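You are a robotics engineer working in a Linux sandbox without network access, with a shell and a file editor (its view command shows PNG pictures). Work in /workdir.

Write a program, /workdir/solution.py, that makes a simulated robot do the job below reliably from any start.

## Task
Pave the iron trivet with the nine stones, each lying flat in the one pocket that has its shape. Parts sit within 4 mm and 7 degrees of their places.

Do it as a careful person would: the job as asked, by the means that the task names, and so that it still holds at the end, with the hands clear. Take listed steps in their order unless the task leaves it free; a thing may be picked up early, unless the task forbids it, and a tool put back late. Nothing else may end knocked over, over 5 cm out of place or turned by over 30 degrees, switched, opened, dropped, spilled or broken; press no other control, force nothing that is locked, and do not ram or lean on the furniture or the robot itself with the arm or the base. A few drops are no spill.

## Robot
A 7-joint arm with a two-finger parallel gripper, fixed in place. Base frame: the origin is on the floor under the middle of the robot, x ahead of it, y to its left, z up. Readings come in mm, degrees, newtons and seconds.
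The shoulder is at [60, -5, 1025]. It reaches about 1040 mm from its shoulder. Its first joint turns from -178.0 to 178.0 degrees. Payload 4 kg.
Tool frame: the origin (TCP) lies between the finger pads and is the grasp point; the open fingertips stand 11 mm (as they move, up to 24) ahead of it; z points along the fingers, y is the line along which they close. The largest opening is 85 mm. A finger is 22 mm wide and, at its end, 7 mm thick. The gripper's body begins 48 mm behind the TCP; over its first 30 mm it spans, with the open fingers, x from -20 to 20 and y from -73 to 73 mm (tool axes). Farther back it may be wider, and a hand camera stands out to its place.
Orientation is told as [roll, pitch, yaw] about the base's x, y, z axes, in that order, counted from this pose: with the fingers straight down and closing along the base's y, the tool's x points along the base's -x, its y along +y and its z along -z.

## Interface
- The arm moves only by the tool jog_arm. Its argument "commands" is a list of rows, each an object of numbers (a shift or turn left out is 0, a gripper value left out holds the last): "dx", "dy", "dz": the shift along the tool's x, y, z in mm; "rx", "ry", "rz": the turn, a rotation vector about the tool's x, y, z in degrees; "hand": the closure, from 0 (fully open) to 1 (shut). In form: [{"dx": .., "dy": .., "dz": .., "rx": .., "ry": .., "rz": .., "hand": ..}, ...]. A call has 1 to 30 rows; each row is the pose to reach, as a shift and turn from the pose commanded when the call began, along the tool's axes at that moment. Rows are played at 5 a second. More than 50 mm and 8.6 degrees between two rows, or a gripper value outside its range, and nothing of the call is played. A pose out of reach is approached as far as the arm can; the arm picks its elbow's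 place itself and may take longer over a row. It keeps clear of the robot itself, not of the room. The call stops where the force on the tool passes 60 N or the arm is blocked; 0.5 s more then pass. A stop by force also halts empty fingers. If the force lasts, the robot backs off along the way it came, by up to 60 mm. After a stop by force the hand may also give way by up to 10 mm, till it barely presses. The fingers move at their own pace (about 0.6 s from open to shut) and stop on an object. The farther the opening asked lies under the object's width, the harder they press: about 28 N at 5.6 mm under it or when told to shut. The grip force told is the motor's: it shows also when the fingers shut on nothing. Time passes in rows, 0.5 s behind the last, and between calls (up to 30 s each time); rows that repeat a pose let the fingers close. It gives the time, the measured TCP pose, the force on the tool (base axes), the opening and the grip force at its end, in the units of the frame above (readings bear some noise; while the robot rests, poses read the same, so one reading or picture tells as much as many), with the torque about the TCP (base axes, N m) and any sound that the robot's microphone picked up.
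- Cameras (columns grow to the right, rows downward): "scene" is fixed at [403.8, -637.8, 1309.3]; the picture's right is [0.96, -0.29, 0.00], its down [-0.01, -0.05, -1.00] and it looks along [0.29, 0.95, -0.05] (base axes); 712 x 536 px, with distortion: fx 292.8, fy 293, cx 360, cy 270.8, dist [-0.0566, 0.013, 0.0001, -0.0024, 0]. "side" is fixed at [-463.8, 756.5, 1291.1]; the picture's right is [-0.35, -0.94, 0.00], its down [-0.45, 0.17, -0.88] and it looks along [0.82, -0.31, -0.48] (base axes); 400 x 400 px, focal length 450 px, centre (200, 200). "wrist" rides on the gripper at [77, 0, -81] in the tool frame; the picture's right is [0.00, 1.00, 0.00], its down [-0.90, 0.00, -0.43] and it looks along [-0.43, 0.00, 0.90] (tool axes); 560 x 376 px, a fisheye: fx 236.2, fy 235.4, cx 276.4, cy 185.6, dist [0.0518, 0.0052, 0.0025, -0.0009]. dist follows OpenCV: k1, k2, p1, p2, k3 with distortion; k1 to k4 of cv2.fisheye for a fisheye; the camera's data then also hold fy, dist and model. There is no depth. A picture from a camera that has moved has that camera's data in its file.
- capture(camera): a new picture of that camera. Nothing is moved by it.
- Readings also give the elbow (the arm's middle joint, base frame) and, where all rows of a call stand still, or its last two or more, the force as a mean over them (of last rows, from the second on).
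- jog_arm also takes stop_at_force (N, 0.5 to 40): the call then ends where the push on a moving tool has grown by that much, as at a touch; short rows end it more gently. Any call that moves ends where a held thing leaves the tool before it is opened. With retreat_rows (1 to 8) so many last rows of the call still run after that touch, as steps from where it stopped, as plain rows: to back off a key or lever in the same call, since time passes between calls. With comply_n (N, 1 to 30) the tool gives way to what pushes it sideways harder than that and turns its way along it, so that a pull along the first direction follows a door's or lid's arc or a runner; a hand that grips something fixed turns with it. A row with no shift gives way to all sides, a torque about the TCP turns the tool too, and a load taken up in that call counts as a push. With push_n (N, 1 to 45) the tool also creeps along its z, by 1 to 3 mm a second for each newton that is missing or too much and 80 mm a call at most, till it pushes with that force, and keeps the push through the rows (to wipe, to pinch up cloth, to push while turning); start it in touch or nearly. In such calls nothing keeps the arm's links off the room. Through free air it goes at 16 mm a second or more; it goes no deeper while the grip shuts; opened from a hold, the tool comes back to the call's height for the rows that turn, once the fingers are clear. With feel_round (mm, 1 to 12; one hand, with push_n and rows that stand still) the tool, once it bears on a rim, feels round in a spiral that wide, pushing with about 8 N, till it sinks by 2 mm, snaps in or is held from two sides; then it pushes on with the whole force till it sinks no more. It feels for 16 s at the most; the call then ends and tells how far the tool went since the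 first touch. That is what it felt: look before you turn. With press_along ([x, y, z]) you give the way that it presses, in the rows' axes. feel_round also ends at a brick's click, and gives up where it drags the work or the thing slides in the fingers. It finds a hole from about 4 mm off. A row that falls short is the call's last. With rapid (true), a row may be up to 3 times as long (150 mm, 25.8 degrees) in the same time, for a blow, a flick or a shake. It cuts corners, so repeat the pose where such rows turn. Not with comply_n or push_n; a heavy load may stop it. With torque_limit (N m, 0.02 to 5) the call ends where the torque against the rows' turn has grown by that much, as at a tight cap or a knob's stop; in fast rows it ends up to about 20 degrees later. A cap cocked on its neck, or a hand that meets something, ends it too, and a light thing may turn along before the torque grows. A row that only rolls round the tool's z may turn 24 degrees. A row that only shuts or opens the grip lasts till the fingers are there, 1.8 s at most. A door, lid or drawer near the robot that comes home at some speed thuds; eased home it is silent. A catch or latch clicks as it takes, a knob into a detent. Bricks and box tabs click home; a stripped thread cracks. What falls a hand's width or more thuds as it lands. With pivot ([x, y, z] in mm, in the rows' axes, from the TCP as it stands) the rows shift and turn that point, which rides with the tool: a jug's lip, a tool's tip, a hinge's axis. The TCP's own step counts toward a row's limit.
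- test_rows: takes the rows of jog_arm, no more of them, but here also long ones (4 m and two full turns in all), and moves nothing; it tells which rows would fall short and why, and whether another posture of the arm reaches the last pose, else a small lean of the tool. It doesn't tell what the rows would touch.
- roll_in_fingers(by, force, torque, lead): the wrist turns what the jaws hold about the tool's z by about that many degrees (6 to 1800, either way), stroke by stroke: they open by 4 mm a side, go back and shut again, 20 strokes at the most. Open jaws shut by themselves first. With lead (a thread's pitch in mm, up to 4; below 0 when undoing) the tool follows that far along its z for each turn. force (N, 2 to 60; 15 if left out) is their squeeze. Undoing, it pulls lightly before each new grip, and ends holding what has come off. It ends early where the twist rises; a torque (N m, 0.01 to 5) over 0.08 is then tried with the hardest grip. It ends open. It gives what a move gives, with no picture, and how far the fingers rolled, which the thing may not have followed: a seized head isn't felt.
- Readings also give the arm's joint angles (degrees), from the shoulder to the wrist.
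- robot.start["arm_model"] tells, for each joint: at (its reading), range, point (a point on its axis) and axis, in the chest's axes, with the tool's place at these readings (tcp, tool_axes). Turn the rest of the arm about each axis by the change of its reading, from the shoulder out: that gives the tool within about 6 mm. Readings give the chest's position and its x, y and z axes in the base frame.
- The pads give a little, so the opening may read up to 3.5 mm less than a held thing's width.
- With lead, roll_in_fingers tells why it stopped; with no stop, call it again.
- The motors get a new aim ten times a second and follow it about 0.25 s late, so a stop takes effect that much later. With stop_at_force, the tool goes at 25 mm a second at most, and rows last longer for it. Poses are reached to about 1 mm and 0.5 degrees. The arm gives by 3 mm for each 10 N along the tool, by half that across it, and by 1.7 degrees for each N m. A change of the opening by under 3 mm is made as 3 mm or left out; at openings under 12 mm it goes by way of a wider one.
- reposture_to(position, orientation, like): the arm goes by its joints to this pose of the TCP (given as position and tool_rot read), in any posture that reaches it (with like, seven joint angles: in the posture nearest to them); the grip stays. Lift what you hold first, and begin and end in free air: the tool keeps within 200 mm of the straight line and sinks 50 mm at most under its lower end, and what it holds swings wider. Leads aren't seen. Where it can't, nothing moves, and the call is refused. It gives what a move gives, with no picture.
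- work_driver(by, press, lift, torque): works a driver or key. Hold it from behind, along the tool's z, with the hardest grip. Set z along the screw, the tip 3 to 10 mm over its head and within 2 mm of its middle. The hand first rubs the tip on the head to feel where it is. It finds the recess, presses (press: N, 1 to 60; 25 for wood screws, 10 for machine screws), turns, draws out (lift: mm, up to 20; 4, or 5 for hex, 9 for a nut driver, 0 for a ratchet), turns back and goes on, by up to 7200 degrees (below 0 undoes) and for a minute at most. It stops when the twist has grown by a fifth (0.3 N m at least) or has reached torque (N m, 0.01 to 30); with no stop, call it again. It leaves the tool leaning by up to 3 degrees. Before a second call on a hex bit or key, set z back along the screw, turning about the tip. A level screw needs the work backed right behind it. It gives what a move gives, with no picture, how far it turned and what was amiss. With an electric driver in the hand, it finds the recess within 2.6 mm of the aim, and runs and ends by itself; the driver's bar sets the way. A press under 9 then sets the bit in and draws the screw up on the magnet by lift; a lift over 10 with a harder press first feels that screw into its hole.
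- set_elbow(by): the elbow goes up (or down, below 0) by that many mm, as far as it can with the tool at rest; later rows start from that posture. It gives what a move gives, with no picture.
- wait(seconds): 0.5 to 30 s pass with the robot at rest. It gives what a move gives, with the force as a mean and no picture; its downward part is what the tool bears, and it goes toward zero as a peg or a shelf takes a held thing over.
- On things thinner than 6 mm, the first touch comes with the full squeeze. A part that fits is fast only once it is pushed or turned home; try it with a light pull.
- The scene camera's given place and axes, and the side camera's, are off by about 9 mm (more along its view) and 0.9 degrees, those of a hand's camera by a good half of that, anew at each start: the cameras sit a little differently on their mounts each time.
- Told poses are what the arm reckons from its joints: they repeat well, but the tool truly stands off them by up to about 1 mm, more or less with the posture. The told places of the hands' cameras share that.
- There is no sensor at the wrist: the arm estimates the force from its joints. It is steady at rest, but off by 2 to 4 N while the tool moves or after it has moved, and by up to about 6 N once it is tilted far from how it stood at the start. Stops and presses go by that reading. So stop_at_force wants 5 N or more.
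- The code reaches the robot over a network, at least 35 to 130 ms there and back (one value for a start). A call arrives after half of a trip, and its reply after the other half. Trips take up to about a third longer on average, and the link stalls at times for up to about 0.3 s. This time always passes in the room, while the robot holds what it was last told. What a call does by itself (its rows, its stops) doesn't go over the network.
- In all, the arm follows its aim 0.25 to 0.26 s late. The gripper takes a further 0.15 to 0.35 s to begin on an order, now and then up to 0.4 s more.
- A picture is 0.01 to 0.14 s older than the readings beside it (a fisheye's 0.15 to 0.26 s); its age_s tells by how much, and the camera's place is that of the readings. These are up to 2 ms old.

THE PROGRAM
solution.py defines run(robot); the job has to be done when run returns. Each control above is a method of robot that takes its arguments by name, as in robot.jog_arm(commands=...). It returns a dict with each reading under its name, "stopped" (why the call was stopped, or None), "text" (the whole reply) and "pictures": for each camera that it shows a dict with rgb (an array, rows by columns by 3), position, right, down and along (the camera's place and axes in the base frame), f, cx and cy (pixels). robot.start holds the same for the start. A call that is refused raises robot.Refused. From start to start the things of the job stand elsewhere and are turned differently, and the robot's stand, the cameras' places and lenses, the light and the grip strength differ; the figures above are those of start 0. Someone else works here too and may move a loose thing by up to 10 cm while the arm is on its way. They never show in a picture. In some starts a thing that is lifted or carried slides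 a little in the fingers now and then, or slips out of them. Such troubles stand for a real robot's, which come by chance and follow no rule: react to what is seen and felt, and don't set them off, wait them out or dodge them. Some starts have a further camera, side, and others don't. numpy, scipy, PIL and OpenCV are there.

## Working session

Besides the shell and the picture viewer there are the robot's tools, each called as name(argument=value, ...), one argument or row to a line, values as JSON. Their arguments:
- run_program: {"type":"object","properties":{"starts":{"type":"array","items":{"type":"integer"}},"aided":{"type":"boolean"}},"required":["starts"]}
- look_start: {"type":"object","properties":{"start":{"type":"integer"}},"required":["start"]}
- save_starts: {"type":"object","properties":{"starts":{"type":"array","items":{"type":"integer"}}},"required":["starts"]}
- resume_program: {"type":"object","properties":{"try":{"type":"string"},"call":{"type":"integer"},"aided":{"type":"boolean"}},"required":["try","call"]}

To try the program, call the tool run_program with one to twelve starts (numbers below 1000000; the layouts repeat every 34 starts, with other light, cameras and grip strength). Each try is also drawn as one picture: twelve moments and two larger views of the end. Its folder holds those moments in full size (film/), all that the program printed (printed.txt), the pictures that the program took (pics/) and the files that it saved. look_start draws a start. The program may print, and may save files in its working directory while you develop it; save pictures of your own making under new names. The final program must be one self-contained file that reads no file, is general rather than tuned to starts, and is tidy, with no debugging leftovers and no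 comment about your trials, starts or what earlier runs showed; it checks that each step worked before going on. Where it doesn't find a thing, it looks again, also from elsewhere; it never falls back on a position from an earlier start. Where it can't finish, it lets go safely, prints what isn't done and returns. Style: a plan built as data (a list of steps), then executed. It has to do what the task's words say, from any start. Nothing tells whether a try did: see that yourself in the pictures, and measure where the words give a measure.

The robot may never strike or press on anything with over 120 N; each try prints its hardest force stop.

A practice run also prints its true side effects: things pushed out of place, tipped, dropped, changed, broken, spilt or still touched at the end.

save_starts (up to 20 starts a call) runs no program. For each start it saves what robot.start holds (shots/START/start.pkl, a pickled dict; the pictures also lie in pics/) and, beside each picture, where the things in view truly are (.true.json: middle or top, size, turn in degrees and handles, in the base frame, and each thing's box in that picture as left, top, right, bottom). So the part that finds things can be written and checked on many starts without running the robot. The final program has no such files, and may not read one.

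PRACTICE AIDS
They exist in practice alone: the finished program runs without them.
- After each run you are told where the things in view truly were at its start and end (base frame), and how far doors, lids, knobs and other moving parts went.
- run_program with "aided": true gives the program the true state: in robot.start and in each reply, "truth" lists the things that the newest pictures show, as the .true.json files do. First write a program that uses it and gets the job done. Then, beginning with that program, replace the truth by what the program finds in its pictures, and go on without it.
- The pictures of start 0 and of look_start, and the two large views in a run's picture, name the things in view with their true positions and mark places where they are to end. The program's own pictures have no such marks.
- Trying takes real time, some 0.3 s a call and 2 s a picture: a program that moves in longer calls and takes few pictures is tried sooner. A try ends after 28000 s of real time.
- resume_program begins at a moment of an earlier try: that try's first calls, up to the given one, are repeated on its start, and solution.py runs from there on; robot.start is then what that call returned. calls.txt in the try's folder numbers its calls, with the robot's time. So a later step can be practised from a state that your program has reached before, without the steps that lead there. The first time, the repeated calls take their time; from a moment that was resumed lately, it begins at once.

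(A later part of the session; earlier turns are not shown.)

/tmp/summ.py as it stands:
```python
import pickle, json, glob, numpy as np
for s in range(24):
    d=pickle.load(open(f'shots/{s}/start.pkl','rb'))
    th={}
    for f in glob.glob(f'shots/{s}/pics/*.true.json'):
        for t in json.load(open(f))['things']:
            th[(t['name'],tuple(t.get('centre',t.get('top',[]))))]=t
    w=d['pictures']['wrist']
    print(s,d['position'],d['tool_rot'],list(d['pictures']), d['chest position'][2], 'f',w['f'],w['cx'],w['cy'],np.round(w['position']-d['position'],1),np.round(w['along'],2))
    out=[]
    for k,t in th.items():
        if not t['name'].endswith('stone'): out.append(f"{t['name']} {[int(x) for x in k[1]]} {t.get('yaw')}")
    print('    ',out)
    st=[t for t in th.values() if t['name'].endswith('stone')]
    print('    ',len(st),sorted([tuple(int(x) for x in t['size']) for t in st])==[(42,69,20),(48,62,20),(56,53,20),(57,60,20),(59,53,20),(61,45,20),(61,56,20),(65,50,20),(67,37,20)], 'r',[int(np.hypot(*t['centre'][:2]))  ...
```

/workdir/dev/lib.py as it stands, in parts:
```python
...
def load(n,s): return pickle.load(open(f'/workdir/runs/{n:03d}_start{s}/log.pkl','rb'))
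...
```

run_program(
  starts=[24,25,26,27,28,29,30,31,32,33],
  aided=false,
)

```text
start 24: the program ran to its end; ended at 381 s after 231 calls; force stops 0; side effects: none; picture: runs/019_start24/film.png
truly, at the start (base frame, mm): iron trivet middle [364.0, 487.0, 769.0], turned -37.0 degrees; beige stone middle [263.0, 689.0, 775.0], turned 8.0 degrees; grey stone middle [196.0, 609.0, 775.0], turned 106.0 degrees; brown stone middle [158.0, 700.0, 775.0], turned 114.0 degrees; brown stone middle [57.0, 722.0, 775.0], turned 5.0 degrees; beige stone middle [115.0, 803.0, 775.0], turned 6.0 degrees; grey stone middle [566.0, 206.0, 775.0], turned -77.0 degrees; grey stone middle [483.0, 296.0, 775.0], turned 179.0 degrees; brown stone middle [560.0, 359.0, 775.0], turned 53.0 degrees; beige stone middle [642.0, 274.0, 775.0], turned 114.0 degrees; beech stone tray middle [564.0, 284.0, 766.0], turned -47.0 degrees; sunset slide middle [654.0, 449.0, 761.0], turned -38.0 degrees
truly, at the end (base frame, mm): iron trivet middle [364.0, 487.0, 769.0], turned -37.0 degrees; beige stone middle [281.0, 487.0, 779.0], turned -37.0 degrees; grey stone middle [315.0, 440.0, 779.0], turned -37.0 degrees; brown stone middle [374.0, 407.0, 779.0], turned -37.0 degrees; brown stone middle [325.0, 524.0, 779.0], turned -37.0 degrees; beige stone middle [349.0, 486.0, 779.0], turned -37.0 degrees; grey stone middle [408.0, 453.0, 779.0], turned -37.0 degrees; grey stone middle [346.0, 569.0, 779.0], turned -37.0 degrees; brown stone middle [393.0, 541.0, 779.0], turned -37.0 degrees; beige stone middle [446.0, 506.0, 779.0], turned -37.0 degrees; beech stone tray middle [564.0, 284.0, 766.0], turned -47.0 degrees; lighter safety catch middle [554.0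, 661.0, 789.0], slid to 0.0 (shut 0.0, open 14.0); walnut stone tray middle [159.0, 705.0, 766.0], turned -39.0 degrees; sunset slide middle [654.0, 449.0, 761.0], turned -38.0 degrees; long candle lighter middle [581.0, 719.0, 772.0], turned -25.0 degrees; lighter button middle [571.0, 699.0, 789.0], slid to -0.0 (shut 0.0, open 3.0)
truly, parts that move: lighter safety catch slides from 0 (shut) to 14 (open) mm: 0 at the start, 0 to 0 on the way, 0 at the end; lighter button slides from 0 (shut) to 3 (open) mm: -0 at the start, -0 to -0 on the way, -0 at the end; test key slides from 0 (shut) to 3 (open) mm: -0 at the start, -0 to -0 on the way, -0 at the end
brown corner: the stone slipped out of the fingers
grey corner: the stone is not where it was
All nine stones lie in their pockets.

start 25: the program ran to its end; ended at 358 s after 203 calls; force stops 0; side effects: none; picture: runs/019_start25/film.png
truly, at the start (base frame, mm): iron trivet middle [378.0, 445.0, 769.0], turned -60.0 degrees; beige stone middle [238.0, 624.0, 775.0], turned 5.0 degrees; grey stone middle [167.0, 548.0, 775.0], turned 104.0 degrees; brown stone middle [133.0, 640.0, 775.0], turned 111.0 degrees; brown stone middle [34.0, 667.0, 775.0], turned 2.0 degrees; beige stone middle [95.0, 745.0, 775.0], turned 3.0 degrees; grey stone middle [583.0, 118.0, 775.0], turned -73.0 degrees; grey stone middle [494.0, 202.0, 775.0], turned -177.0 degrees; brown stone middle [566.0, 270.0, 775.0], turned 57.0 degrees; beige stone middle [654.0, 191.0, 775.0], turned 117.0 degrees; beech stone tray middle [576.0, 196.0, 766.0], turned -43.0 degrees
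truly, at the end (base frame, mm): iron trivet middle [378.0, 445.0, 769.0], turned -60.0 degrees; beige stone middle [301.0, 477.0, 779.0], turned -60.0 degrees; grey stone middle [313.0, 420.0, 779.0], turned -60.0 degrees; brown stone middle [356.0, 368.0, 779.0], turned -60.0 degrees; brown stone middle [356.0, 495.0, 779.0], turned -60.0 degrees; beige stone middle [364.0, 450.0, 779.0], turned -60.0 degrees; grey stone middle [407.0, 398.0, 779.0], turned -60.0 degrees; grey stone middle [393.0, 526.0, 779.0], turned -60.0 degrees; brown stone middle [425.0, 483.0, 779.0], turned -60.0 degrees; beige stone middle [461.0, 431.0, 779.0], turned -59.0 degrees; lighter safety catch middle [554.0, 590.0, 789.0], slid to 0.0 (shut 0.0, open 14.0); beech stone tray middle [576.0, 196.0, 766.0], turned -43.0 degrees; long candle lighter middle [581.0, 649.0, 772.0], turned -25.0 degrees; sunset slide middle [654.0, 378.0, 761.0], turned -38.0 degrees; walnut stone tray middle [135.0, 645.0, 766.0], turned -41.0 degrees; lighter button middle [571.0, 628.0, 789.0], slid to -0.0 (shut 0.0, open 3.0)
truly, parts that move: lighter safety catch slides from 0 (shut) to 14 (open) mm: 0 at the start, 0 to 0 on the way, 0 at the end; lighter button slides from 0 (shut) to 3 (open) mm: -0 at the start, -0 to -0 on the way, -0 at the end; test key slides from 0 (shut) to 3 (open) mm: -0 at the start, -0 to -0 on the way, -0 at the end
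All nine stones lie in their pockets.

start 26: the program ran to its end; ended at 369 s after 218 calls; force stops 0; side effects: none; picture: runs/019_start26/film.png
truly, at the start (base frame, mm): iron trivet middle [500.0, 447.0, 769.0], turned -40.0 degrees; beige stone middle [421.0, 619.0, 775.0], turned 3.0 degrees; grey stone middle [346.0, 545.0, 775.0], turned 101.0 degrees; brown stone middle [317.0, 639.0, 775.0], turned 109.0 degrees; brown stone middle [218.0, 670.0, 775.0], turned 0.0 degrees; beige stone middle [283.0, 745.0, 775.0], turned 1.0 degrees; grey stone middle [705.0, 130.0, 775.0], turned -75.0 degrees; grey stone middle [620.0, 217.0, 775.0], turned -179.0 degrees; brown stone middle [694.0, 283.0, 775.0], turned 55.0 degrees; beige stone middle [779.0, 200.0, 775.0], turned 115.0 degrees; walnut stone tray middle [318.0, 644.0, 766.0], turned -44.0 degrees
truly, at the end (base frame, mm): iron trivet middle [500.0, 447.0, 769.0], turned -40.0 degrees; beige stone middle [417.0, 451.0, 779.0], turned -40.0 degrees; grey stone middle [449.0, 402.0, 779.0], turned -40.0 degrees; brown stone middle [506.0, 366.0, 779.0], turned -39.0 degrees; brown stone middle [463.0, 488.0, 779.0], turned -40.0 degrees; beige stone middle [486.0, 446.0, 779.0], turned -40.0 degrees; grey stone middle [543.0, 410.0, 779.0], turned -40.0 degrees; grey stone middle [488.0, 530.0, 779.0], turned -41.0 degrees; brown stone middle [532.0, 498.0, 779.0], turned -40.0 degrees; beige stone middle [583.0, 460.0, 779.0], turned -40.0 degrees; walnut stone tray middle [318.0, 644.0, 766.0], turned -44.0 degrees; lighter safety catch middle [695.0, 590.0, 789.0], slid to 0.0 (shut 0.0, open 14.0); beech stone tray middle [701.0, 208.0, 766.0], turned -45.0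 degrees; long candle lighter middle [722.0, 649.0, 772.0], turned -25.0 degrees; lighter button middle [713.0, 628.0, 789.0], slid to -0.0 (shut 0.0, open 3.0); sunset slide middle [795.0, 378.0, 761.0], turned -38.0 degrees
truly, parts that move: lighter safety catch slides from 0 (shut) to 14 (open) mm: 0 at the start, 0 to 0 on the way, 0 at the end; lighter button slides from 0 (shut) to 3 (open) mm: -0 at the start, -0 to -0 on the way, -0 at the end; test key slides from 0 (shut) to 3 (open) mm: -0 at the start, -0 to -0 on the way, -0 at the end
All nine stones lie in their pockets.

start 27: the program ran to its end; ended at 378 s after 221 calls; force stops 0; side effects: none; picture: runs/019_start27/film.png
truly, at the start (base frame, mm): iron trivet middle [470.0, 426.0, 769.0], turned 44.0 degrees; beige stone middle [300.0, 562.0, 775.0], turned 1.0 degrees; grey stone middle [223.0, 491.0, 775.0], turned 99.0 degrees; brown stone middle [196.0, 586.0, 775.0], turned 107.0 degrees; brown stone middle [99.0, 620.0, 775.0], turned -2.0 degrees; beige stone middle [166.0, 693.0, 775.0], turned -1.0 degrees; grey stone middle [641.0, 82.0, 775.0], turned -80.0 degrees; grey stone middle [563.0, 176.0, 775.0], turned 176.0 degrees; brown stone middle [643.0, 235.0, 775.0], turned 50.0 degrees; beige stone middle [720.0, 145.0, 775.0], turned 110.0 degrees; beech stone tray middle [643.0, 160.0, 766.0], turned -50.0 degrees; sunset slide middle [725.0, 308.0, 761.0], turned -38.0 degrees; lighter safety catch middle [624.0, 520.0, 789.0], slid to 0.0 (shut 0.0, open 14.0); meadow slide middle [771.0, 262.0, 761.0], turned -45.0 degrees; long candle lighter middle [652.0, 578.0, 772.0], turned -25.0 degrees; snow slide middle [771.0, 354.0, 761.0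], turned -24.0 degrees
truly, at the end (base frame, mm): iron trivet middle [470.0, 426.0, 769.0], turned 44.0 degrees; beige stone middle [458.0, 344.0, 779.0], turned 44.0 degrees; grey stone middle [509.0, 369.0, 779.0], turned 44.0 degrees; brown stone middle [551.0, 423.0, 779.0], turned 44.0 degrees; brown stone middle [425.0, 393.0, 779.0], turned 44.0 degrees; beige stone middle [469.0, 411.0, 779.0], turned 44.0 degrees; grey stone middle [509.0, 466.0, 779.0], turned 44.0 degrees; grey stone middle [387.0, 422.0, 779.0], turned 43.0 degrees; brown stone middle [423.0, 462.0, 779.0], turned 45.0 degrees; beige stone middle [466.0, 510.0, 779.0], turned 45.0 degrees; lighter safety catch middle [624.0, 520.0, 789.0], slid to 0.0 (shut 0.0, open 14.0); long candle lighter middle [652.0, 578.0, 772.0], turned -25.0 degrees; lighter button middle [642.0, 558.0, 789.0], slid to -0.0 (shut 0.0, open 3.0); beech stone tray middle [644.0, 160.0, 766.0], turned -50.0 degrees; walnut stone tray middle [198.0, 591.0, 766.0], turned -46.0 degrees; sunset slide middle [725.0, 308.0, 761.0], turned -38.0 degrees
truly, parts that move: lighter safety catch slides from 0 (shut) to 14 (open) mm: 0 at the start, 0 to 0 on the way, 0 at the end; lighter button slides from 0 (shut) to 3 (open) mm: -0 at the start, -0 to -0 on the way, -0 at the end; test key slides from 0 (shut) to 3 (open) mm: -0 at the start, -0 to -0 on the way, -0 at the end
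grey block: the stone slipped out of the fingers
All nine stones lie in their pockets.

start 28: the program ran to its end; ended at 382 s after 219 calls; force stops 0; side effects: none; picture: runs/019_start28/film.png
truly, at the start (base frame, mm): iron trivet middle [509.0, 417.0, 769.0], turned -43.0 degrees; beige stone middle [402.0, 614.0, 775.0], turned -3.0 degrees; grey stone middle [320.0, 548.0, 775.0], turned 96.0 degrees; brown stone middle [300.0, 645.0, 775.0], turned 103.0 degrees; brown stone middle [205.0, 685.0, 775.0], turned -6.0 degrees; beige stone middle [277.0, 754.0, 775.0], turned -5.0 degrees; grey stone middle [714.0, 124.0, 775.0], turned -77.0 degrees; grey stone middle [631.0, 214.0, 775.0], turned 178.0 degrees; brown stone middle [708.0, 277.0, 775.0], turned 53.0 degrees; beige stone middle [790.0, 191.0, 775.0], turned 113.0 degrees; beech stone tray middle [712.0, 202.0, 766.0], turned -47.0 degrees
truly, at the end (base frame, mm): iron trivet middle [509.0, 417.0, 769.0], turned -43.0 degrees; beige stone middle [427.0, 425.0, 779.0], turned -43.0 degrees; grey stone middle [456.0, 374.0, 779.0], turned -43.0 degrees; brown stone middle [512.0, 337.0, 779.0], turned -43.0 degrees; brown stone middle [474.0, 458.0, 779.0], turned -43.0 degrees; beige stone middle [494.0, 417.0, 779.0], turned -43.0 degrees; grey stone middle [550.0, 378.0, 779.0], turned -43.0 degrees; grey stone middle [501.0, 499.0, 779.0], turned -44.0 degrees; brown stone middle [543.0, 467.0, 779.0], turned -43.0 degrees; beige stone middle [594.0, 426.0, 779.0], turned -43.0 degrees; beech stone tray middle [712.0, 202.0, 766.0], turned -47.0 degrees; walnut stone tray middle [302.0, 649.0, 766.0], turned -49.0 degrees; lighter safety catch middle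 [695.0, 590.0, 789.0], slid to 0.0 (shut 0.0, open 14.0); sunset slide middle [795.0, 378.0, 761.0], turned -38.0 degrees; long candle lighter middle [722.0, 649.0, 772.0], turned -25.0 degrees; lighter button middle [713.0, 628.0, 789.0], slid to -0.0 (shut 0.0, open 3.0)
truly, parts that move: lighter safety catch slides from 0 (shut) to 14 (open) mm: 0 at the start, 0 to 0 on the way, 0 at the end; lighter button slides from 0 (shut) to 3 (open) mm: -0 at the start, -0 to -0 on the way, -0 at the end; test key slides from 0 (shut) to 3 (open) mm: -0 at the start, -0 to -0 on the way, -0 at the end
All nine stones lie in their pockets.

start 29: the program ran to its end; ended at 373 s after 210 calls; force stops 0; side effects: none; picture: runs/019_start29/film.png
truly, at the start (base frame, mm): iron trivet middle [503.0, 367.0, 769.0], turned -43.0 degrees; beige stone middle [354.0, 531.0, 775.0], turned 7.0 degrees; grey stone middle [285.0, 451.0, 775.0], turned 106.0 degrees; brown stone middle [248.0, 543.0, 775.0], turned 113.0 degrees; brown stone middle [147.0, 565.0, 775.0], turned 5.0 degrees; beige stone middle [206.0, 646.0, 775.0], turned 6.0 degrees; grey stone middle [697.0, 48.0, 775.0], turned -74.0 degrees; grey stone middle [609.0, 134.0, 775.0], turned -178.0 degrees; brown stone middle [683.0, 201.0, 775.0], turned 56.0 degrees; beige stone middle [769.0, 120.0, 775.0], turned 116.0 degrees; walnut stone tray middle [249.0, 547.0, 766.0], turned -39.0 degrees; lighter safety catch middle [660.0, 484.0, 789.0], slid to 0.0 (shut 0.0, open 14.0)
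truly, at the end (base frame, mm): iron trivet middle [503.0, 367.0, 769.0], turned -43.0 degrees; beige stone middle [421.0, 375.0, 779.0], turned -43.0 degrees; grey stone middle [450.0, 325.0, 779.0], turned -43.0 degrees; brown stone middle [504.0, 287.0, 779.0], turned -43.0 degrees; brown stone middle [468.0, 408.0, 779.0], turned -43.0 degrees; beige stone middle [488.0, 367.0, 779.0], turned -43.0 degrees; grey stone middle [545.0, 330.0, 779.0], turned -43.0 degrees; grey stone middle [494.0, 450.0, 779.0], turned -43.0 degrees; brown stone middle [537.0, 416.0, 779.0], turned -43.0 degrees; beige stone middle [587.0, 375.0, 779.0], turned -43.0 degrees; lighter safety catch middle [660.0, 484.0, 789.0], slid to 0.0 (shut 0.0, open 14.0); long candle lighter middle [687.0, 543.0, 772.0], turned -25.0 degrees; walnut stone tray middle [249.0, 547.0, 766.0], turned -39.0 degrees; lighter button middle [677.0, 522.0, 789.0], slid to -0.0 (shut 0.0, open 3.0); beech stone tray middle [691.0, 127.0, 766.0], turned -44.0 degrees; sunset slide middle [760.0, 272.0, 761.0], turned -38.0 degrees
truly, parts that move: lighter safety catch slides from 0 (shut) to 14 (open) mm: 0 at the start, 0 to 0 on the way, 0 at the end; lighter button slides from 0 (shut) to 3 (open) mm: -0 at the start, -0 to -0 on the way, -0 at the end; test key slides from 0 (shut) to 3 (open) mm: -0 at the start, -0 to -0 on the way, -0 at the end
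All nine stones lie in their pockets.

start 30: the program ran to its end; ended at 398 s after 226 calls; force stops 0; side effects: none; picture: runs/019_start30/film.png
truly, at the start (base frame, mm): iron trivet middle [505.0, 436.0, 769.0], turned -34.0 degrees; beige stone middle [362.0, 595.0, 775.0], turned 8.0 degrees; grey stone middle [294.0, 515.0, 775.0], turned 107.0 degrees; brown stone middle [256.0, 606.0, 775.0], turned 114.0 degrees; brown stone middle [155.0, 627.0, 775.0], turned 5.0 degrees; beige stone middle [212.0, 708.0, 775.0], turned 6.0 degrees; grey stone middle [696.0, 95.0, 775.0], turned -74.0 degrees; grey stone middle [609.0, 180.0, 775.0], turned -178.0 degrees; brown stone middle [682.0, 247.0, 775.0], turned 56.0 degrees; beige stone middle [768.0, 166.0, 775.0], turned 116.0 degrees; beech stone tray middle [690.0, 173.0, 766.0], turned -44.0 degrees
truly, at the end (base frame, mm): iron trivet middle [505.0, 436.0, 769.0], turned -34.0 degrees; beige stone middle [422.0, 432.0, 779.0], turned -34.0 degrees; grey stone middle [458.0, 385.0, 779.0], turned -34.0 degrees; brown stone middle [518.0, 357.0, 779.0], turned -34.0 degrees; brown stone middle [464.0, 474.0, 779.0], turned -34.0 degrees; beige stone middle [490.0, 434.0, 779.0], turned -34.0 degrees; grey stone middle [551.0, 403.0, 779.0], turned -34.0 degrees; grey stone middle [485.0, 517.0, 779.0], turned -35.0 degrees; brown stone middle [532.0, 490.0, 779.0], turned -34.0 degrees; beige stone middle [587.0, 457.0, 779.0], turned -35.0 degrees; lighter safety catch middle [660.0, 555.0, 789.0], slid to 0.0 (shut 0.0, open 14.0); long candle lighter middle [687.0, 613.0, 772.0], turned -25.0 degrees; walnut stone tray middle [257.0, 610.0, 766.0], turned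 -38.0 degrees; lighter button middle [677.0, 593.0, 789.0], slid to -0.0 (shut 0.0, open 3.0); sunset slide middle [760.0, 343.0, 761.0], turned -38.0 degrees; beech stone tray middle [690.0, 173.0, 766.0], turned -44.0 degrees
truly, parts that move: lighter safety catch slides from 0 (shut) to 14 (open) mm: 0 at the start, 0 to 0 on the way, 0 at the end; lighter button slides from 0 (shut) to 3 (open) mm: -0 at the start, -0 to -0 on the way, -0 at the end; test key slides from 0 (shut) to 3 (open) mm: -0 at the start, -0 to -0 on the way, -0 at the end
All nine stones lie in their pockets.

start 31: the program ran to its end; ended at 394 s after 235 calls; force stops 0; side effects: none; picture: runs/019_start31/film.png
truly, at the start (base frame, mm): iron trivet middle [471.0, 411.0, 769.0], turned -38.0 degrees; beige stone middle [344.0, 593.0, 775.0], turned -2.0 degrees; grey stone middle [264.0, 526.0, 775.0], turned 97.0 degrees; brown stone middle [242.0, 622.0, 775.0], turned 104.0 degrees; brown stone middle [146.0, 660.0, 775.0], turned -5.0 degrees; beige stone middle [216.0, 730.0, 775.0], turned -4.0 degrees; grey stone middle [672.0, 133.0, 775.0], turned -78.0 degrees; grey stone middle [591.0, 224.0, 775.0], turned 178.0 degrees; brown stone middle [669.0, 286.0, 775.0], turned 52.0 degrees; beige stone middle [750.0, 199.0, 775.0], turned 112.0 degrees; walnut stone tray middle [243.0, 626.0, 766.0], turned -48.0 degrees
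truly, at the end (base frame, mm): iron trivet middle [471.0, 411.0, 769.0], turned -38.0 degrees; beige stone middle [388.0, 411.0, 779.0], turned -38.0 degrees; grey stone middle [421.0, 363.0, 779.0], turned -38.0 degrees; brown stone middle [480.0, 331.0, 779.0], turned -37.0 degrees; brown stone middle [432.0, 448.0, 779.0], turned -38.0 degrees; beige stone middle [456.0, 410.0, 779.0], turned -37.0 degrees; grey stone middle [516.0, 378.0, 779.0], turned -38.0 degrees; grey stone middle [454.0, 492.0, 779.0], turned -38.0 degrees; brown stone middle [500.0, 463.0, 779.0], turned -38.0 degrees; beige stone middle [553.0, 428.0, 779.0], turned -37.0 degrees; beech stone tray middle [672.0, 211.0, 766.0], turned -48.0 degrees; lighter safety catch middle [660.0, 555.0, 789.0], slid to 0.0 (shut 0.0, open 14.0); walnut stone tray middle [243.0, 626.0, 766.0], turned -48.0 degrees; long candle lighter middle [687.0, 613.0, 772.0], turned -25.0 degrees; lighter button middle [677.0, 593.0, 789.0], slid to -0.0 (shut 0.0, open 3.0); sunset slide middle [760.0, 343.0, 761.0], turned -38.0 degrees
truly, parts that move: lighter safety catch slides from 0 (shut) to 14 (open) mm: 0 at the start, 0 to 0 on the way, 0 at the end; lighter button slides from 0 (shut) to 3 (open) mm: -0 at the start, -0 to -0 on the way, -0 at the end; test key slides from 0 (shut) to 3 (open) mm: -0 at the start, -0 to -0 on the way, -0 at the end
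brown shield: the stone slipped out of the fingers
grey block: the stone slipped out of the fingers
All nine stones lie in their pockets.

start 32: the program ran to its end; ended at 356 s after 207 calls; force stops 0; side effects: none; picture: runs/019_start32/film.png
truly, at the start (base frame, mm): iron trivet middle [434.0, 360.0, 769.0], turned 120.0 degrees; beige stone middle [288.0, 496.0, 775.0], turned -3.0 degrees; grey stone middle [207.0, 429.0, 775.0], turned 96.0 degrees; brown stone middle [186.0, 526.0, 775.0], turned 104.0 degrees; brown stone middle [91.0, 565.0, 775.0], turned -5.0 degrees; beige stone middle [162.0, 634.0, 775.0], turned -4.0 degrees; grey stone middle [615.0, 59.0, 775.0], turned -75.0 degrees; grey stone middle [528.0, 146.0, 775.0], turned -179.0 degrees; brown stone middle [602.0, 212.0, 775.0], turned 56.0 degrees; beige stone middle [688.0, 130.0, 775.0], turned 116.0 degrees; beech stone tray middle [610.0, 137.0, 766.0], turned -44.0 degrees
truly, at the end (base frame, mm): iron trivet middle [434.0, 360.0, 769.0], turned 120.0 degrees; beige stone middle [512.0, 329.0, 779.0], turned 120.0 degrees; grey stone middle [498.0, 385.0, 779.0], turned 120.0 degrees; brown stone middle [456.0, 438.0, 779.0], turned 121.0 degrees; brown stone middle [455.0, 309.0, 779.0], turned 120.0 degrees; beige stone middle [447.0, 356.0, 779.0], turned 120.0 degrees; grey stone middle [405.0, 408.0, 779.0], turned 120.0 degrees; grey stone middle [417.0, 278.0, 779.0], turned 119.0 degrees; brown stone middle [387.0, 323.0, 779.0], turned 120.0 degrees; beige stone middle [351.0, 375.0, 779.0], turned 120.0 degrees; lighter safety catch middle [589.0, 484.0, 789.0], slid to 0.0 (shut 0.0, open 14.0); beech stone tray middle [610.0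, 137.0, 766.0], turned -44.0 degrees; long candle lighter middle [616.0, 543.0, 772.0], turned -25.0 degrees; walnut stone tray middle [188.0, 530.0, 766.0], turned -49.0 degrees; lighter button middle [607.0, 522.0, 789.0], slid to -0.0 (shut 0.0, open 3.0); sunset slide middle [689.0, 272.0, 761.0], turned -38.0 degrees
truly, parts that move: lighter safety catch slides from 0 (shut) to 14 (open) mm: 0 at the start, 0 to 0 on the way, 0 at the end; lighter button slides from 0 (shut) to 3 (open) mm: -0 at the start, -0 to -0 on the way, -0 at the end; test key slides from 0 (shut) to 3 (open) mm: -0 at the start, -0 to -0 on the way, -0 at the end
All nine stones lie in their pockets.

start 33: the program ran to its end; ended at 848 s after 351 calls; force stops 0; side effects: none; picture: runs/019_start33/film.png
truly, at the start (base frame, mm): iron trivet middle [413.0, 494.0, 769.0], turned -49.0 degrees; beige stone middle [295.0, 672.0, 775.0], turned 6.0 degrees; grey stone middle [225.0, 594.0, 775.0], turned 105.0 degrees; brown stone middle [190.0, 686.0, 775.0], turned 112.0 degrees; brown stone middle [90.0, 710.0, 775.0], turned 3.0 degrees; beige stone middle [150.0, 790.0, 775.0], turned 4.0 degrees; grey stone middle [642.0, 155.0, 775.0], turned -74.0 degrees; grey stone middle [553.0, 239.0, 775.0], turned -178.0 degrees; brown stone middle [626.0, 307.0, 775.0], turned 57.0 degrees; beige stone middle [713.0, 227.0, 775.0], turned 117.0 degrees; walnut stone tray middle [191.0, 691.0, 766.0], turned -40.0 degrees
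truly, at the end (base frame, mm): iron trivet middle [413.0, 494.0, 769.0], turned -49.0 degrees; beige stone middle [332.0, 510.0, 779.0], turned -49.0 degrees; grey stone middle [356.0, 457.0, 779.0], turned -49.0 degrees; brown stone middle [406.0, 413.0, 779.0], turned -48.0 degrees; brown stone middle [383.0, 541.0, 779.0], turned -49.0 degrees; beige stone middle [398.0, 495.0, 779.0], turned -49.0 degrees; grey stone middle [451.0, 452.0, 779.0], turned -49.0 degrees; grey stone middle [414.0, 578.0, 779.0], turned -50.0 degrees; brown stone middle [452.0, 540.0, 779.0], turned -49.0 degrees; beige stone middle [496.0, 495.0, 779.0], turned -48.0 degrees; lighter safety catch middle [589.0, 626.0, 789.0], slid to 0.0 (shut 0.0, open 14.0); long candle lighter middle [616.0, 684.0, 772.0], turned -25.0 degrees; walnut stone tray middle [191.0, 691.0, 766.0], turned -40.0 degrees; sunset slide middle [689.0, 414.0, 761.0], turned -38.0 degrees; lighter button middle [607.0, 664.0, 789.0], slid to -0.0 (shut 0.0, open 3.0); beech stone tray middle [635.0, 232.0, 766.0], turned -43.0 degrees
truly, parts that move: lighter safety catch slides from 0 (shut) to 14 (open) mm: 0 at the start, 0 to 0 on the way, 0 at the end; lighter button slides from 0 (shut) to 3 (open) mm: -0 at the start, -0 to -0 on the way, -0 at the end; test key slides from 0 (shut) to 3 (open) mm: -0 at the start, -0 to -0 on the way, -0 at the end
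grey block: the fingers met something on the way down
grey block: the stone is not where it was
grey block: the stone is not where it was
All nine stones lie in their pockets.
```

```bash
cd /workdir && cmp solution.py dev/final_candidate.py && echo "solution.py is the build that ran"; ls runs/019_start33 runs/019_start33/film; ls runs/019_start33/pics | wc -l; cat runs/019_start33/printed.txt; cut -c1-170 runs/019_start33/calls.txt | head -20; cat dev/lib.py | head -70
```

```text
solution.py is the build that ran
runs/019_start33:
calls.txt
film
film.png
pics
printed.txt
solution.py

runs/019_start33/film:
00_0s.png
01_27s.png
02_53s.png
03_93s.png
04_122s.png
05_179s.png
06_215s.png
07_345s.png
08_478s.png
09_611s.png
10_718s.png
11_848s.png
280
grey block: the fingers met something on the way down
grey block: the stone is not where it was
grey block: the stone is not where it was
All nine stones lie in their pockets.
1 7.1 s reposture_to
2 9.1 s jog_arm
3 9.2 s capture
4 12.6 s jog_arm
5 12.7 s capture
6 15.9 s jog_arm
7 16.1 s capture
8 19.8 s jog_arm
9 19.9 s capture
10 23.8 s jog_arm
11 23.9 s capture
12 26.8 s jog_arm
13 26.9 s capture
14 30.9 s jog_arm
15 31.0 s capture
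16 34.9 s jog_arm
17 35.0 s capture
18 37.9 s jog_arm
19 38.1 s capture
20 45.4 s jog_arm
import sys,pickle,glob,cv2,numpy as np
np.set_printoptions(precision=2,suppress=True,linewidth=160)
def note(*a): pass
for f in ('p1_parts','p2_vision','p3_arm','p4_grips','p5_job'): exec(open(f'/workdir/dev/{f}.py').read())
BY={s.name:s for s in STONES}
def load(n,s): return pickle.load(open(f'/workdir/runs/{n:03d}_start{s}/log.pkl','rb'))
def pic(e): return Picture(e['data'],e['reading'],e['mount'])
def fm(a): return "<%.2f %.2f %.2f | %.2f %.2f %.2f>" % (*a[:3, 3], *turn_of(a))
def crop(p,items,centre=None,half=110,k=3,label=''):
    im=cv2.resize(p.data['rgb'][:,:,::-1],None,fx=k,fy=k,interpolation=cv2.INTER_CUBIC)
    for stone,pose,col in items:
        for ring in (stone.top,stone.bottom):
            pts=np.linspace(ring,np.roll(ring,-1,0),8).reshape(-1,3)
            for u in p.project(apply(pose,pts)): cv2.circle(im,(int((u[0]+.5)*k),int((u[1]+.5)*k)),2 if ring is stone.top else 1,col,-1)
    c=p.project(items[0][1][:3,3]) if centre is None else np.array(centre)
    im=cv2.getRectSubPix(im,(2*half*k,2*half*k),(float(c[0]*k),float(c[1]*k)))
    cv2.putText(im,label,(5,20),0,.6,(0,255,0),2)
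    return im
def sheet(ims,n=3):
    ims=list(ims)
    while len(ims)%n: ims.append(ims[0]*0)
    cv2.imwrite('/tmp/v/a.jpg',np.vstack([np.hstack(ims[i:i+n]) for i in range(0,len(ims),n)]),[1,90])
def resid(p,wire,pose,mask,half=80,k=3,label=''):
    im=cv2.resize(p.data['rgb'][:,:,::-1],None,fx=k,fy=k,interpolation=cv2.INTER_CUBIC)
    e=p.edges(wire,pose,2,mask); m=p.project(apply(pose,e.points))
    for u,w,o in zip(m,e.weights,e.offsets):
        col=(0,255,0) if w>.5 and abs(o)<.7 else (255,0,0) if w<=.5 else (0,0,255)
        cv2.circle(im,(int((u[0]+.5)*k),int((u[1]+.5)*k)),1,col,-1)
    c=p.project(pose[:3,3])
    im=cv2.getRectSubPix(im,(2*half*k,2*half*k),(float(c[0]*k),float(c[1]*k)))
    cv2.putText(im,label,(5,20),0,.6,(0,255,0),2)
    return im
class R: pass
def jobat(e):
    r=R(); r.start=e['reading']; j=Job(r); j.mount=e['mount']; j.trivet=e['trivet']; j.calibrated=True
    j.loose={BY[k]:v for k,v in e['loose'].items()}; j.seated={BY[k]:v for k,v in e['seated'].items()}
    return j
```

View /workdir/runs/019_start33/film.png

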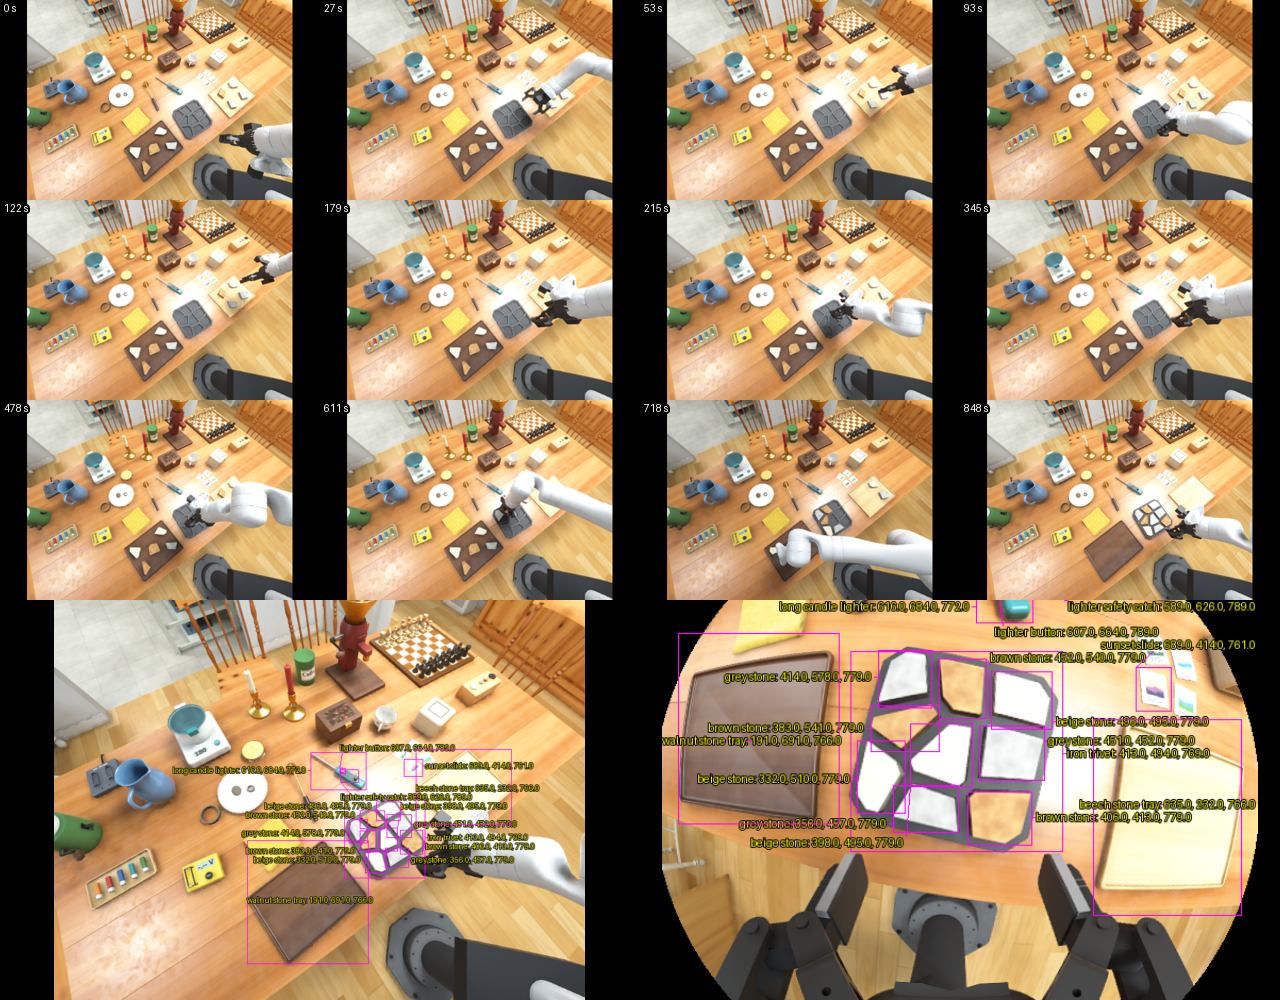

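```bash
cd /workdir/runs/019_start33 && ls pics | tr '\n' ' ' | cut -c1-2500; echo; sed -n 20,175p calls.txt | awk '{printf "%s:%s:%s  ", $1,$2,substr($4,1,3)}'; echo; cat pics/$(ls pics | grep json | sed -n 20p); cat /workdir/dev/p9_debug.py; cat /workdir/dev/summ.py
```

```text
000_scene.json 000_scene.png 000_side.json 000_side.png 000_wrist.json 000_wrist.png 004_wrist.json 004_wrist.png 007_wrist.json 007_wrist.png 009_wrist.json 009_wrist.png 012_wrist.json 012_wrist.png 014_wrist.json 014_wrist.png 017_wrist.json 017_wrist.png 019_wrist.json 019_wrist.png 022_wrist.json 022_wrist.png 024_wrist.json 024_wrist.png 027_wrist.json 027_wrist.png 030_wrist.json 030_wrist.png 032_wrist.json 032_wrist.png 035_wrist.json 035_wrist.png 037_wrist.json 037_wrist.png 040_wrist.json 040_wrist.png 042_wrist.json 042_wrist.png 045_wrist.json 045_wrist.png 047_wrist.json 047_wrist.png 050_wrist.json 050_wrist.png 053_wrist.json 053_wrist.png 055_wrist.json 055_wrist.png 059_wrist.json 059_wrist.png 062_wrist.json 062_wrist.png 064_wrist.json 064_wrist.png 067_wrist.json 067_wrist.png 069_wrist.json 069_wrist.png 072_wrist.json 072_wrist.png 079_wrist.json 079_wrist.png 081_wrist.json 081_wrist.png 084_wrist.json 084_wrist.png 086_wrist.json 086_wrist.png 089_wrist.json 089_wrist.png 091_wrist.json 091_wrist.png 093_wrist.json 093_wrist.png 096_wrist.json 096_wrist.png 098_wrist.json 098_wrist.png 100_wrist.json 100_wrist.png 104_wrist.json 104_wrist.png 106_wrist.json 106_wrist.png 108_wrist.json 108_wrist.png 111_wrist.json 111_wrist.png 114_wrist.json 114_wrist.png 116_wrist.json 116_wrist.png 118_wrist.json 118_wrist.png 121_wrist.json 121_wrist.png 124_wrist.json 124_wrist.png 126_wrist.json 126_wrist.png 131_wrist.json 131_wrist.png 133_wrist.json 133_wrist.png 135_wrist.json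 135_wrist.png 137_wrist.json 137_wrist.png 140_wrist.json 140_wrist.png 142_wrist.json 142_wrist.png 144_wrist.json 144_wrist.png 146_wrist.json 146_wrist.png 150_wrist.json 150_wrist.png 152_wrist.json 152_wrist.png 154_wrist.json 154_wrist.png 156_wrist.json 156_wrist.png 158_wrist.json 158_wrist.png 160_wrist.json 160_wrist.png 163_wrist.json 163_wrist.png 166_wrist.json 166_wrist.png 168_wrist.json 168_wrist.png 170_wrist.json 170_wrist.png 172_wrist.json 172_wrist.png 175_wrist.json 175_wrist.png 177_wrist.json 177_wrist.png 179_wrist.json 179_wrist.png 181_wrist.json 181_wrist.png 184_wrist.json 184_wrist.png 186_wrist.json 186_wrist.png 189_wrist.json 189_wrist.png 191_wrist.json 191_wrist.png 194_wrist.json 194_wrist.png 196_wrist.json 196_wrist.png 198_wrist.json 198_wrist.png 201_wrist.json 201_wrist.png 203_wrist.json 203_wrist.png 205_wrist.json 205_wrist.png 210_wrist.json 210_wrist.png 213_wrist.json 213_wrist.png 215_wrist.json 215_wrist.png 219_wris

20:45.4:jog  21:45.5:cap  22:52.6:jog  23:52.7:cap  24:55.0:jog  25:55.2:cap  26:66.0:jog  27:66.2:cap  28:68.2:jog  29:68.3:cap  30:76.0:jog  31:76.1:cap  32:78.4:jog  33:78.5:cap  34:85.9:jog  35:86.0:cap  36:90.4:jog  37:90.5:cap  38:92.8:jog  39:93.0:cap  40:99.2:jog  41:99.3:cap  42:103.3:jog  43:103.5:cap  44:108.7:jog  45:111.5:jog  46:111.7:cap  47:115.1:jog  48:115.3:cap  49:117.6:jog  50:117.7:cap  51:122.3:jog  52:122.4:cap  53:124.9:jog  54:125.0:cap  55:129.5:jog  56:129.6:cap  57:131.6:jog  58:133.4:jog  59:134.9:jog  60:136.9:jog  61:139.2:jog  62:139.3:cap  63:141.9:jog  64:142.1:cap  65:144.4:jog  66:144.5:cap  67:146.6:jog  68:146.7:cap  69:179.2:jog  70:179.4:cap  71:183.4:jog  72:183.6:cap  73:185.9:jog  74:186.0:cap  75:191.5:jog  76:191.6:cap  77:195.5:jog  78:195.6:cap  79:197.7:jog  80:197.8:cap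  81:203.7:jog  82:206.5:jog  83:206.6:cap  84:209.9:jog  85:210.1:cap  86:212.3:jog  87:212.5:cap  88:214.6:jog  89:214.7:cap  90:246.9:jog  91:247.0:cap  92:249.3:jog  93:249.4:cap  94:251.5:jog  95:251.6:cap  96:285.9:jog  97:286.0:cap  98:287.3:jog  99:292.0:jog  100:292.1:cap  101:294.4:jog  102:294.6:cap  103:299.3:jog  104:300.7:jog  105:305.0:jog  106:305.1:cap  107:307.4:jog  108:307.5:cap  109:309.8:jog  110:309.9:cap  111:312.0:jog  112:312.1:cap  113:344.8:jog  114:344.9:cap  115:348.1:jog  116:348.2:cap  117:352.1:jog  118:352.2:cap  119:354.4:jog  120:354.5:cap  121:360.7:jog  122:364.3:jog  123:364.4:cap  124:367.6:jog  125:367.8:cap  126:370.1:jog  127:370.2:cap  128:372.9:jog  129:373.1:cap  130:375.3:jog  131:375.5:cap  132:377.6:jog  133:377.7:cap  134:410.3:jog  135:410.4:cap  136:411.7:jog  137:414.0:jog  138:414.1:cap  139:416.6:jog  140:416.7:cap  141:418.9:jog  142:419.1:cap  143:421.2:jog  144:421.3:cap  145:453.7:jog  146:453.9:cap  147:457.1:jog  148:457.2:cap  149:461.0:jog  150:461.2:cap  151:463.3:jog  152:463.4:cap  153:469.1:jog  154:471.9:jog  155:472.1:cap  156:475.2:jog  157:475.4:cap  158:477.6:jog  159:477.8:cap  160:479.9:jog  161:480.0:cap  162:512.0:jog  163:512.2:cap  164:514.5:jog  165:514.6:cap  166:516.7:jog  167:516.8:cap  168:550.0:jog  169:550.2:cap  170:552.5:jog  171:552.6:cap  172:558.2:jog  173:558.4:cap  174:559.7:jog  175:561.7:jog  
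{"position": [169.0, 674.8, 1147.0], "right": [0.9863, -0.1645, 0.0034], "down": [-0.1606, -0.9583, 0.2364], "along": [-0.0356, -0.2337, -0.9716], "f": 236.2, "cx": 276.4, "cy": 185.6, "fy": 235.4, "dist": [0.0518, 0.0052, 0.0025, -0.0009], "model": "fisheye", "age_s": 0.217}

import pickle
def _fmt(a):
    if isinstance(a, np.ndarray) and a.shape == (4, 4):
        return "<%.2f %.2f %.2f | %.2f %.2f %.2f>" % (*a[:3, 3], *turn_of(a))
    if isinstance(a, (float, np.floating)):
        return "%.2f" % a
    if isinstance(a, np.ndarray):
        return str(np.round(a, 2).tolist())
    if isinstance(a, (list, tuple)):
        return "[" + " ".join(_fmt(x) for x in a) + "]"
    return str(a)
_NOTES = open("notes.txt", "w")
_print = print
def note(*a):
    _print(*(_fmt(x) for x in a), file=_NOTES, flush=True)
def print(*a):
    _print(*a); _print("**", *a, file=_NOTES, flush=True)
_LOG = []
_look, _run, _play = Job.look, run, Arm.play
def _dlook(self):
    r = self.robot.capture(camera="wrist")
    p = Picture(r["pictures"]["wrist"], self.arm.reading, self.mount)
    _LOG.append(dict(data=r["pictures"]["wrist"], reading={k: v for k, v in self.arm.reading.items() if k not in ("pictures", "truth")},
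                     mount=self.mount, trivet=self.trivet, held=self.held and self.held.name, in_hand=self.in_hand,
                     seated={s.name: q for s, q in self.seated.items()}, loose={s.name: q for s, q in self.loose.items()}, truth=r.get("truth")))
    note("  [pic %d]" % (len(_LOG) - 1))
    return p
def _dplay(self, poses, opening=None, **o):
    ok = _play(self, poses, opening, **o)
    if not ok:
        note("  !stop", self.reading["stopped"], _fmt(inverse(poses[-1]) @ self.pose), self.reading["contact_force"], self.reading["joint angles"], self.reading["clock"])
    extra = [l for l in self.reading["text"].split("\n") if "sound" in l or "heard" in l]
    if extra: note("  !", extra)
    return ok
Job.look, Arm.play = _dlook, _dplay
def run(robot):
    try:
        _run(robot)
    finally:
        pickle.dump(_LOG, open("log.pkl", "wb"))
import sys,glob,re,numpy as np
for run in sorted(glob.glob(f'/workdir/runs/{int(sys.argv[1]):03d}_*')):
    L=open(run+'/notes.txt').read().split('\n'); print('=====',run.split('/')[-1])
    step='';pic=''
    for l in L:
        if l and not l.startswith((' ','*')): step=' '.join(l.split('[')[0].split()); continue
        if '[pic' in l: pic=l.strip(); continue
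        nums=[float(x) for x in re.findall(r'-?\d+\.\d+',l)]
        show=l.startswith('**') or '!' in l or 'resting' in l
        if l.startswith('  in hand'): show=np.linalg.norm(nums[:3])>3.5 or np.linalg.norm(nums[3:6])>5 or nums[6]<0.72
        if l.startswith('  trivet'): show=np.linalg.norm(nums[:3])>2.5 or nums[6]<0.75
        if l.startswith('  before pick'): show=np.linalg.norm(nums[:3])>3 or nums[6]<0.72
        if l.startswith('  released'): show=np.linalg.norm(nums[:3])>1.8 or nums[6]<0.75
        if l.startswith('  in pocket'): show=nums[6]>4 or nums[7]>2.3
        if l.startswith('  inspect'): show=nums[6]<0.78 or nums[7]>3 or nums[8]>3
        if l.startswith('  grip'): show=abs(nums[0]-nums[1])>1.5
        if l.startswith('  spot'): show=nums[6]<0.78
        if l.startswith('   found'): show=nums[-1]<0.75 or abs(nums[3])+abs(nums[4])>1
        if show: print(step,pic,l.strip().replace('; the commanded pose now lies on the row\'s line, as far along as the tool got','').replace('the force on the tool changed by as much as was asked','FORCE').replace('; the commanded pose is now the measured one','')[:170])
```

```bash
mkdir -p /tmp/v; cd /workdir/runs/019_start33/pics && python3 - <<'E'
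import cv2,glob,numpy as np,json
fs=sorted(glob.glob('*_wrist.png'))
sel=fs[10:30]
ims=[]
for f in sel:
    im=cv2.imread(f); j=json.load(open(f[:-3]+'json'))
    im=cv2.resize(im,None,fx=.72,fy=.72,interpolation=cv2.INTER_AREA)
    cv2.putText(im,f[:3]+' '+str([int(v) for v in j['position']]),(5,16),0,.5,(0,255,0),2); ims.append(im)
cv2.imwrite('/tmp/v/a.jpg',np.vstack([np.hstack(ims[i:i+4]) for i in range(0,20,4)]),[1,88])
E
```

```text
(no output)
```

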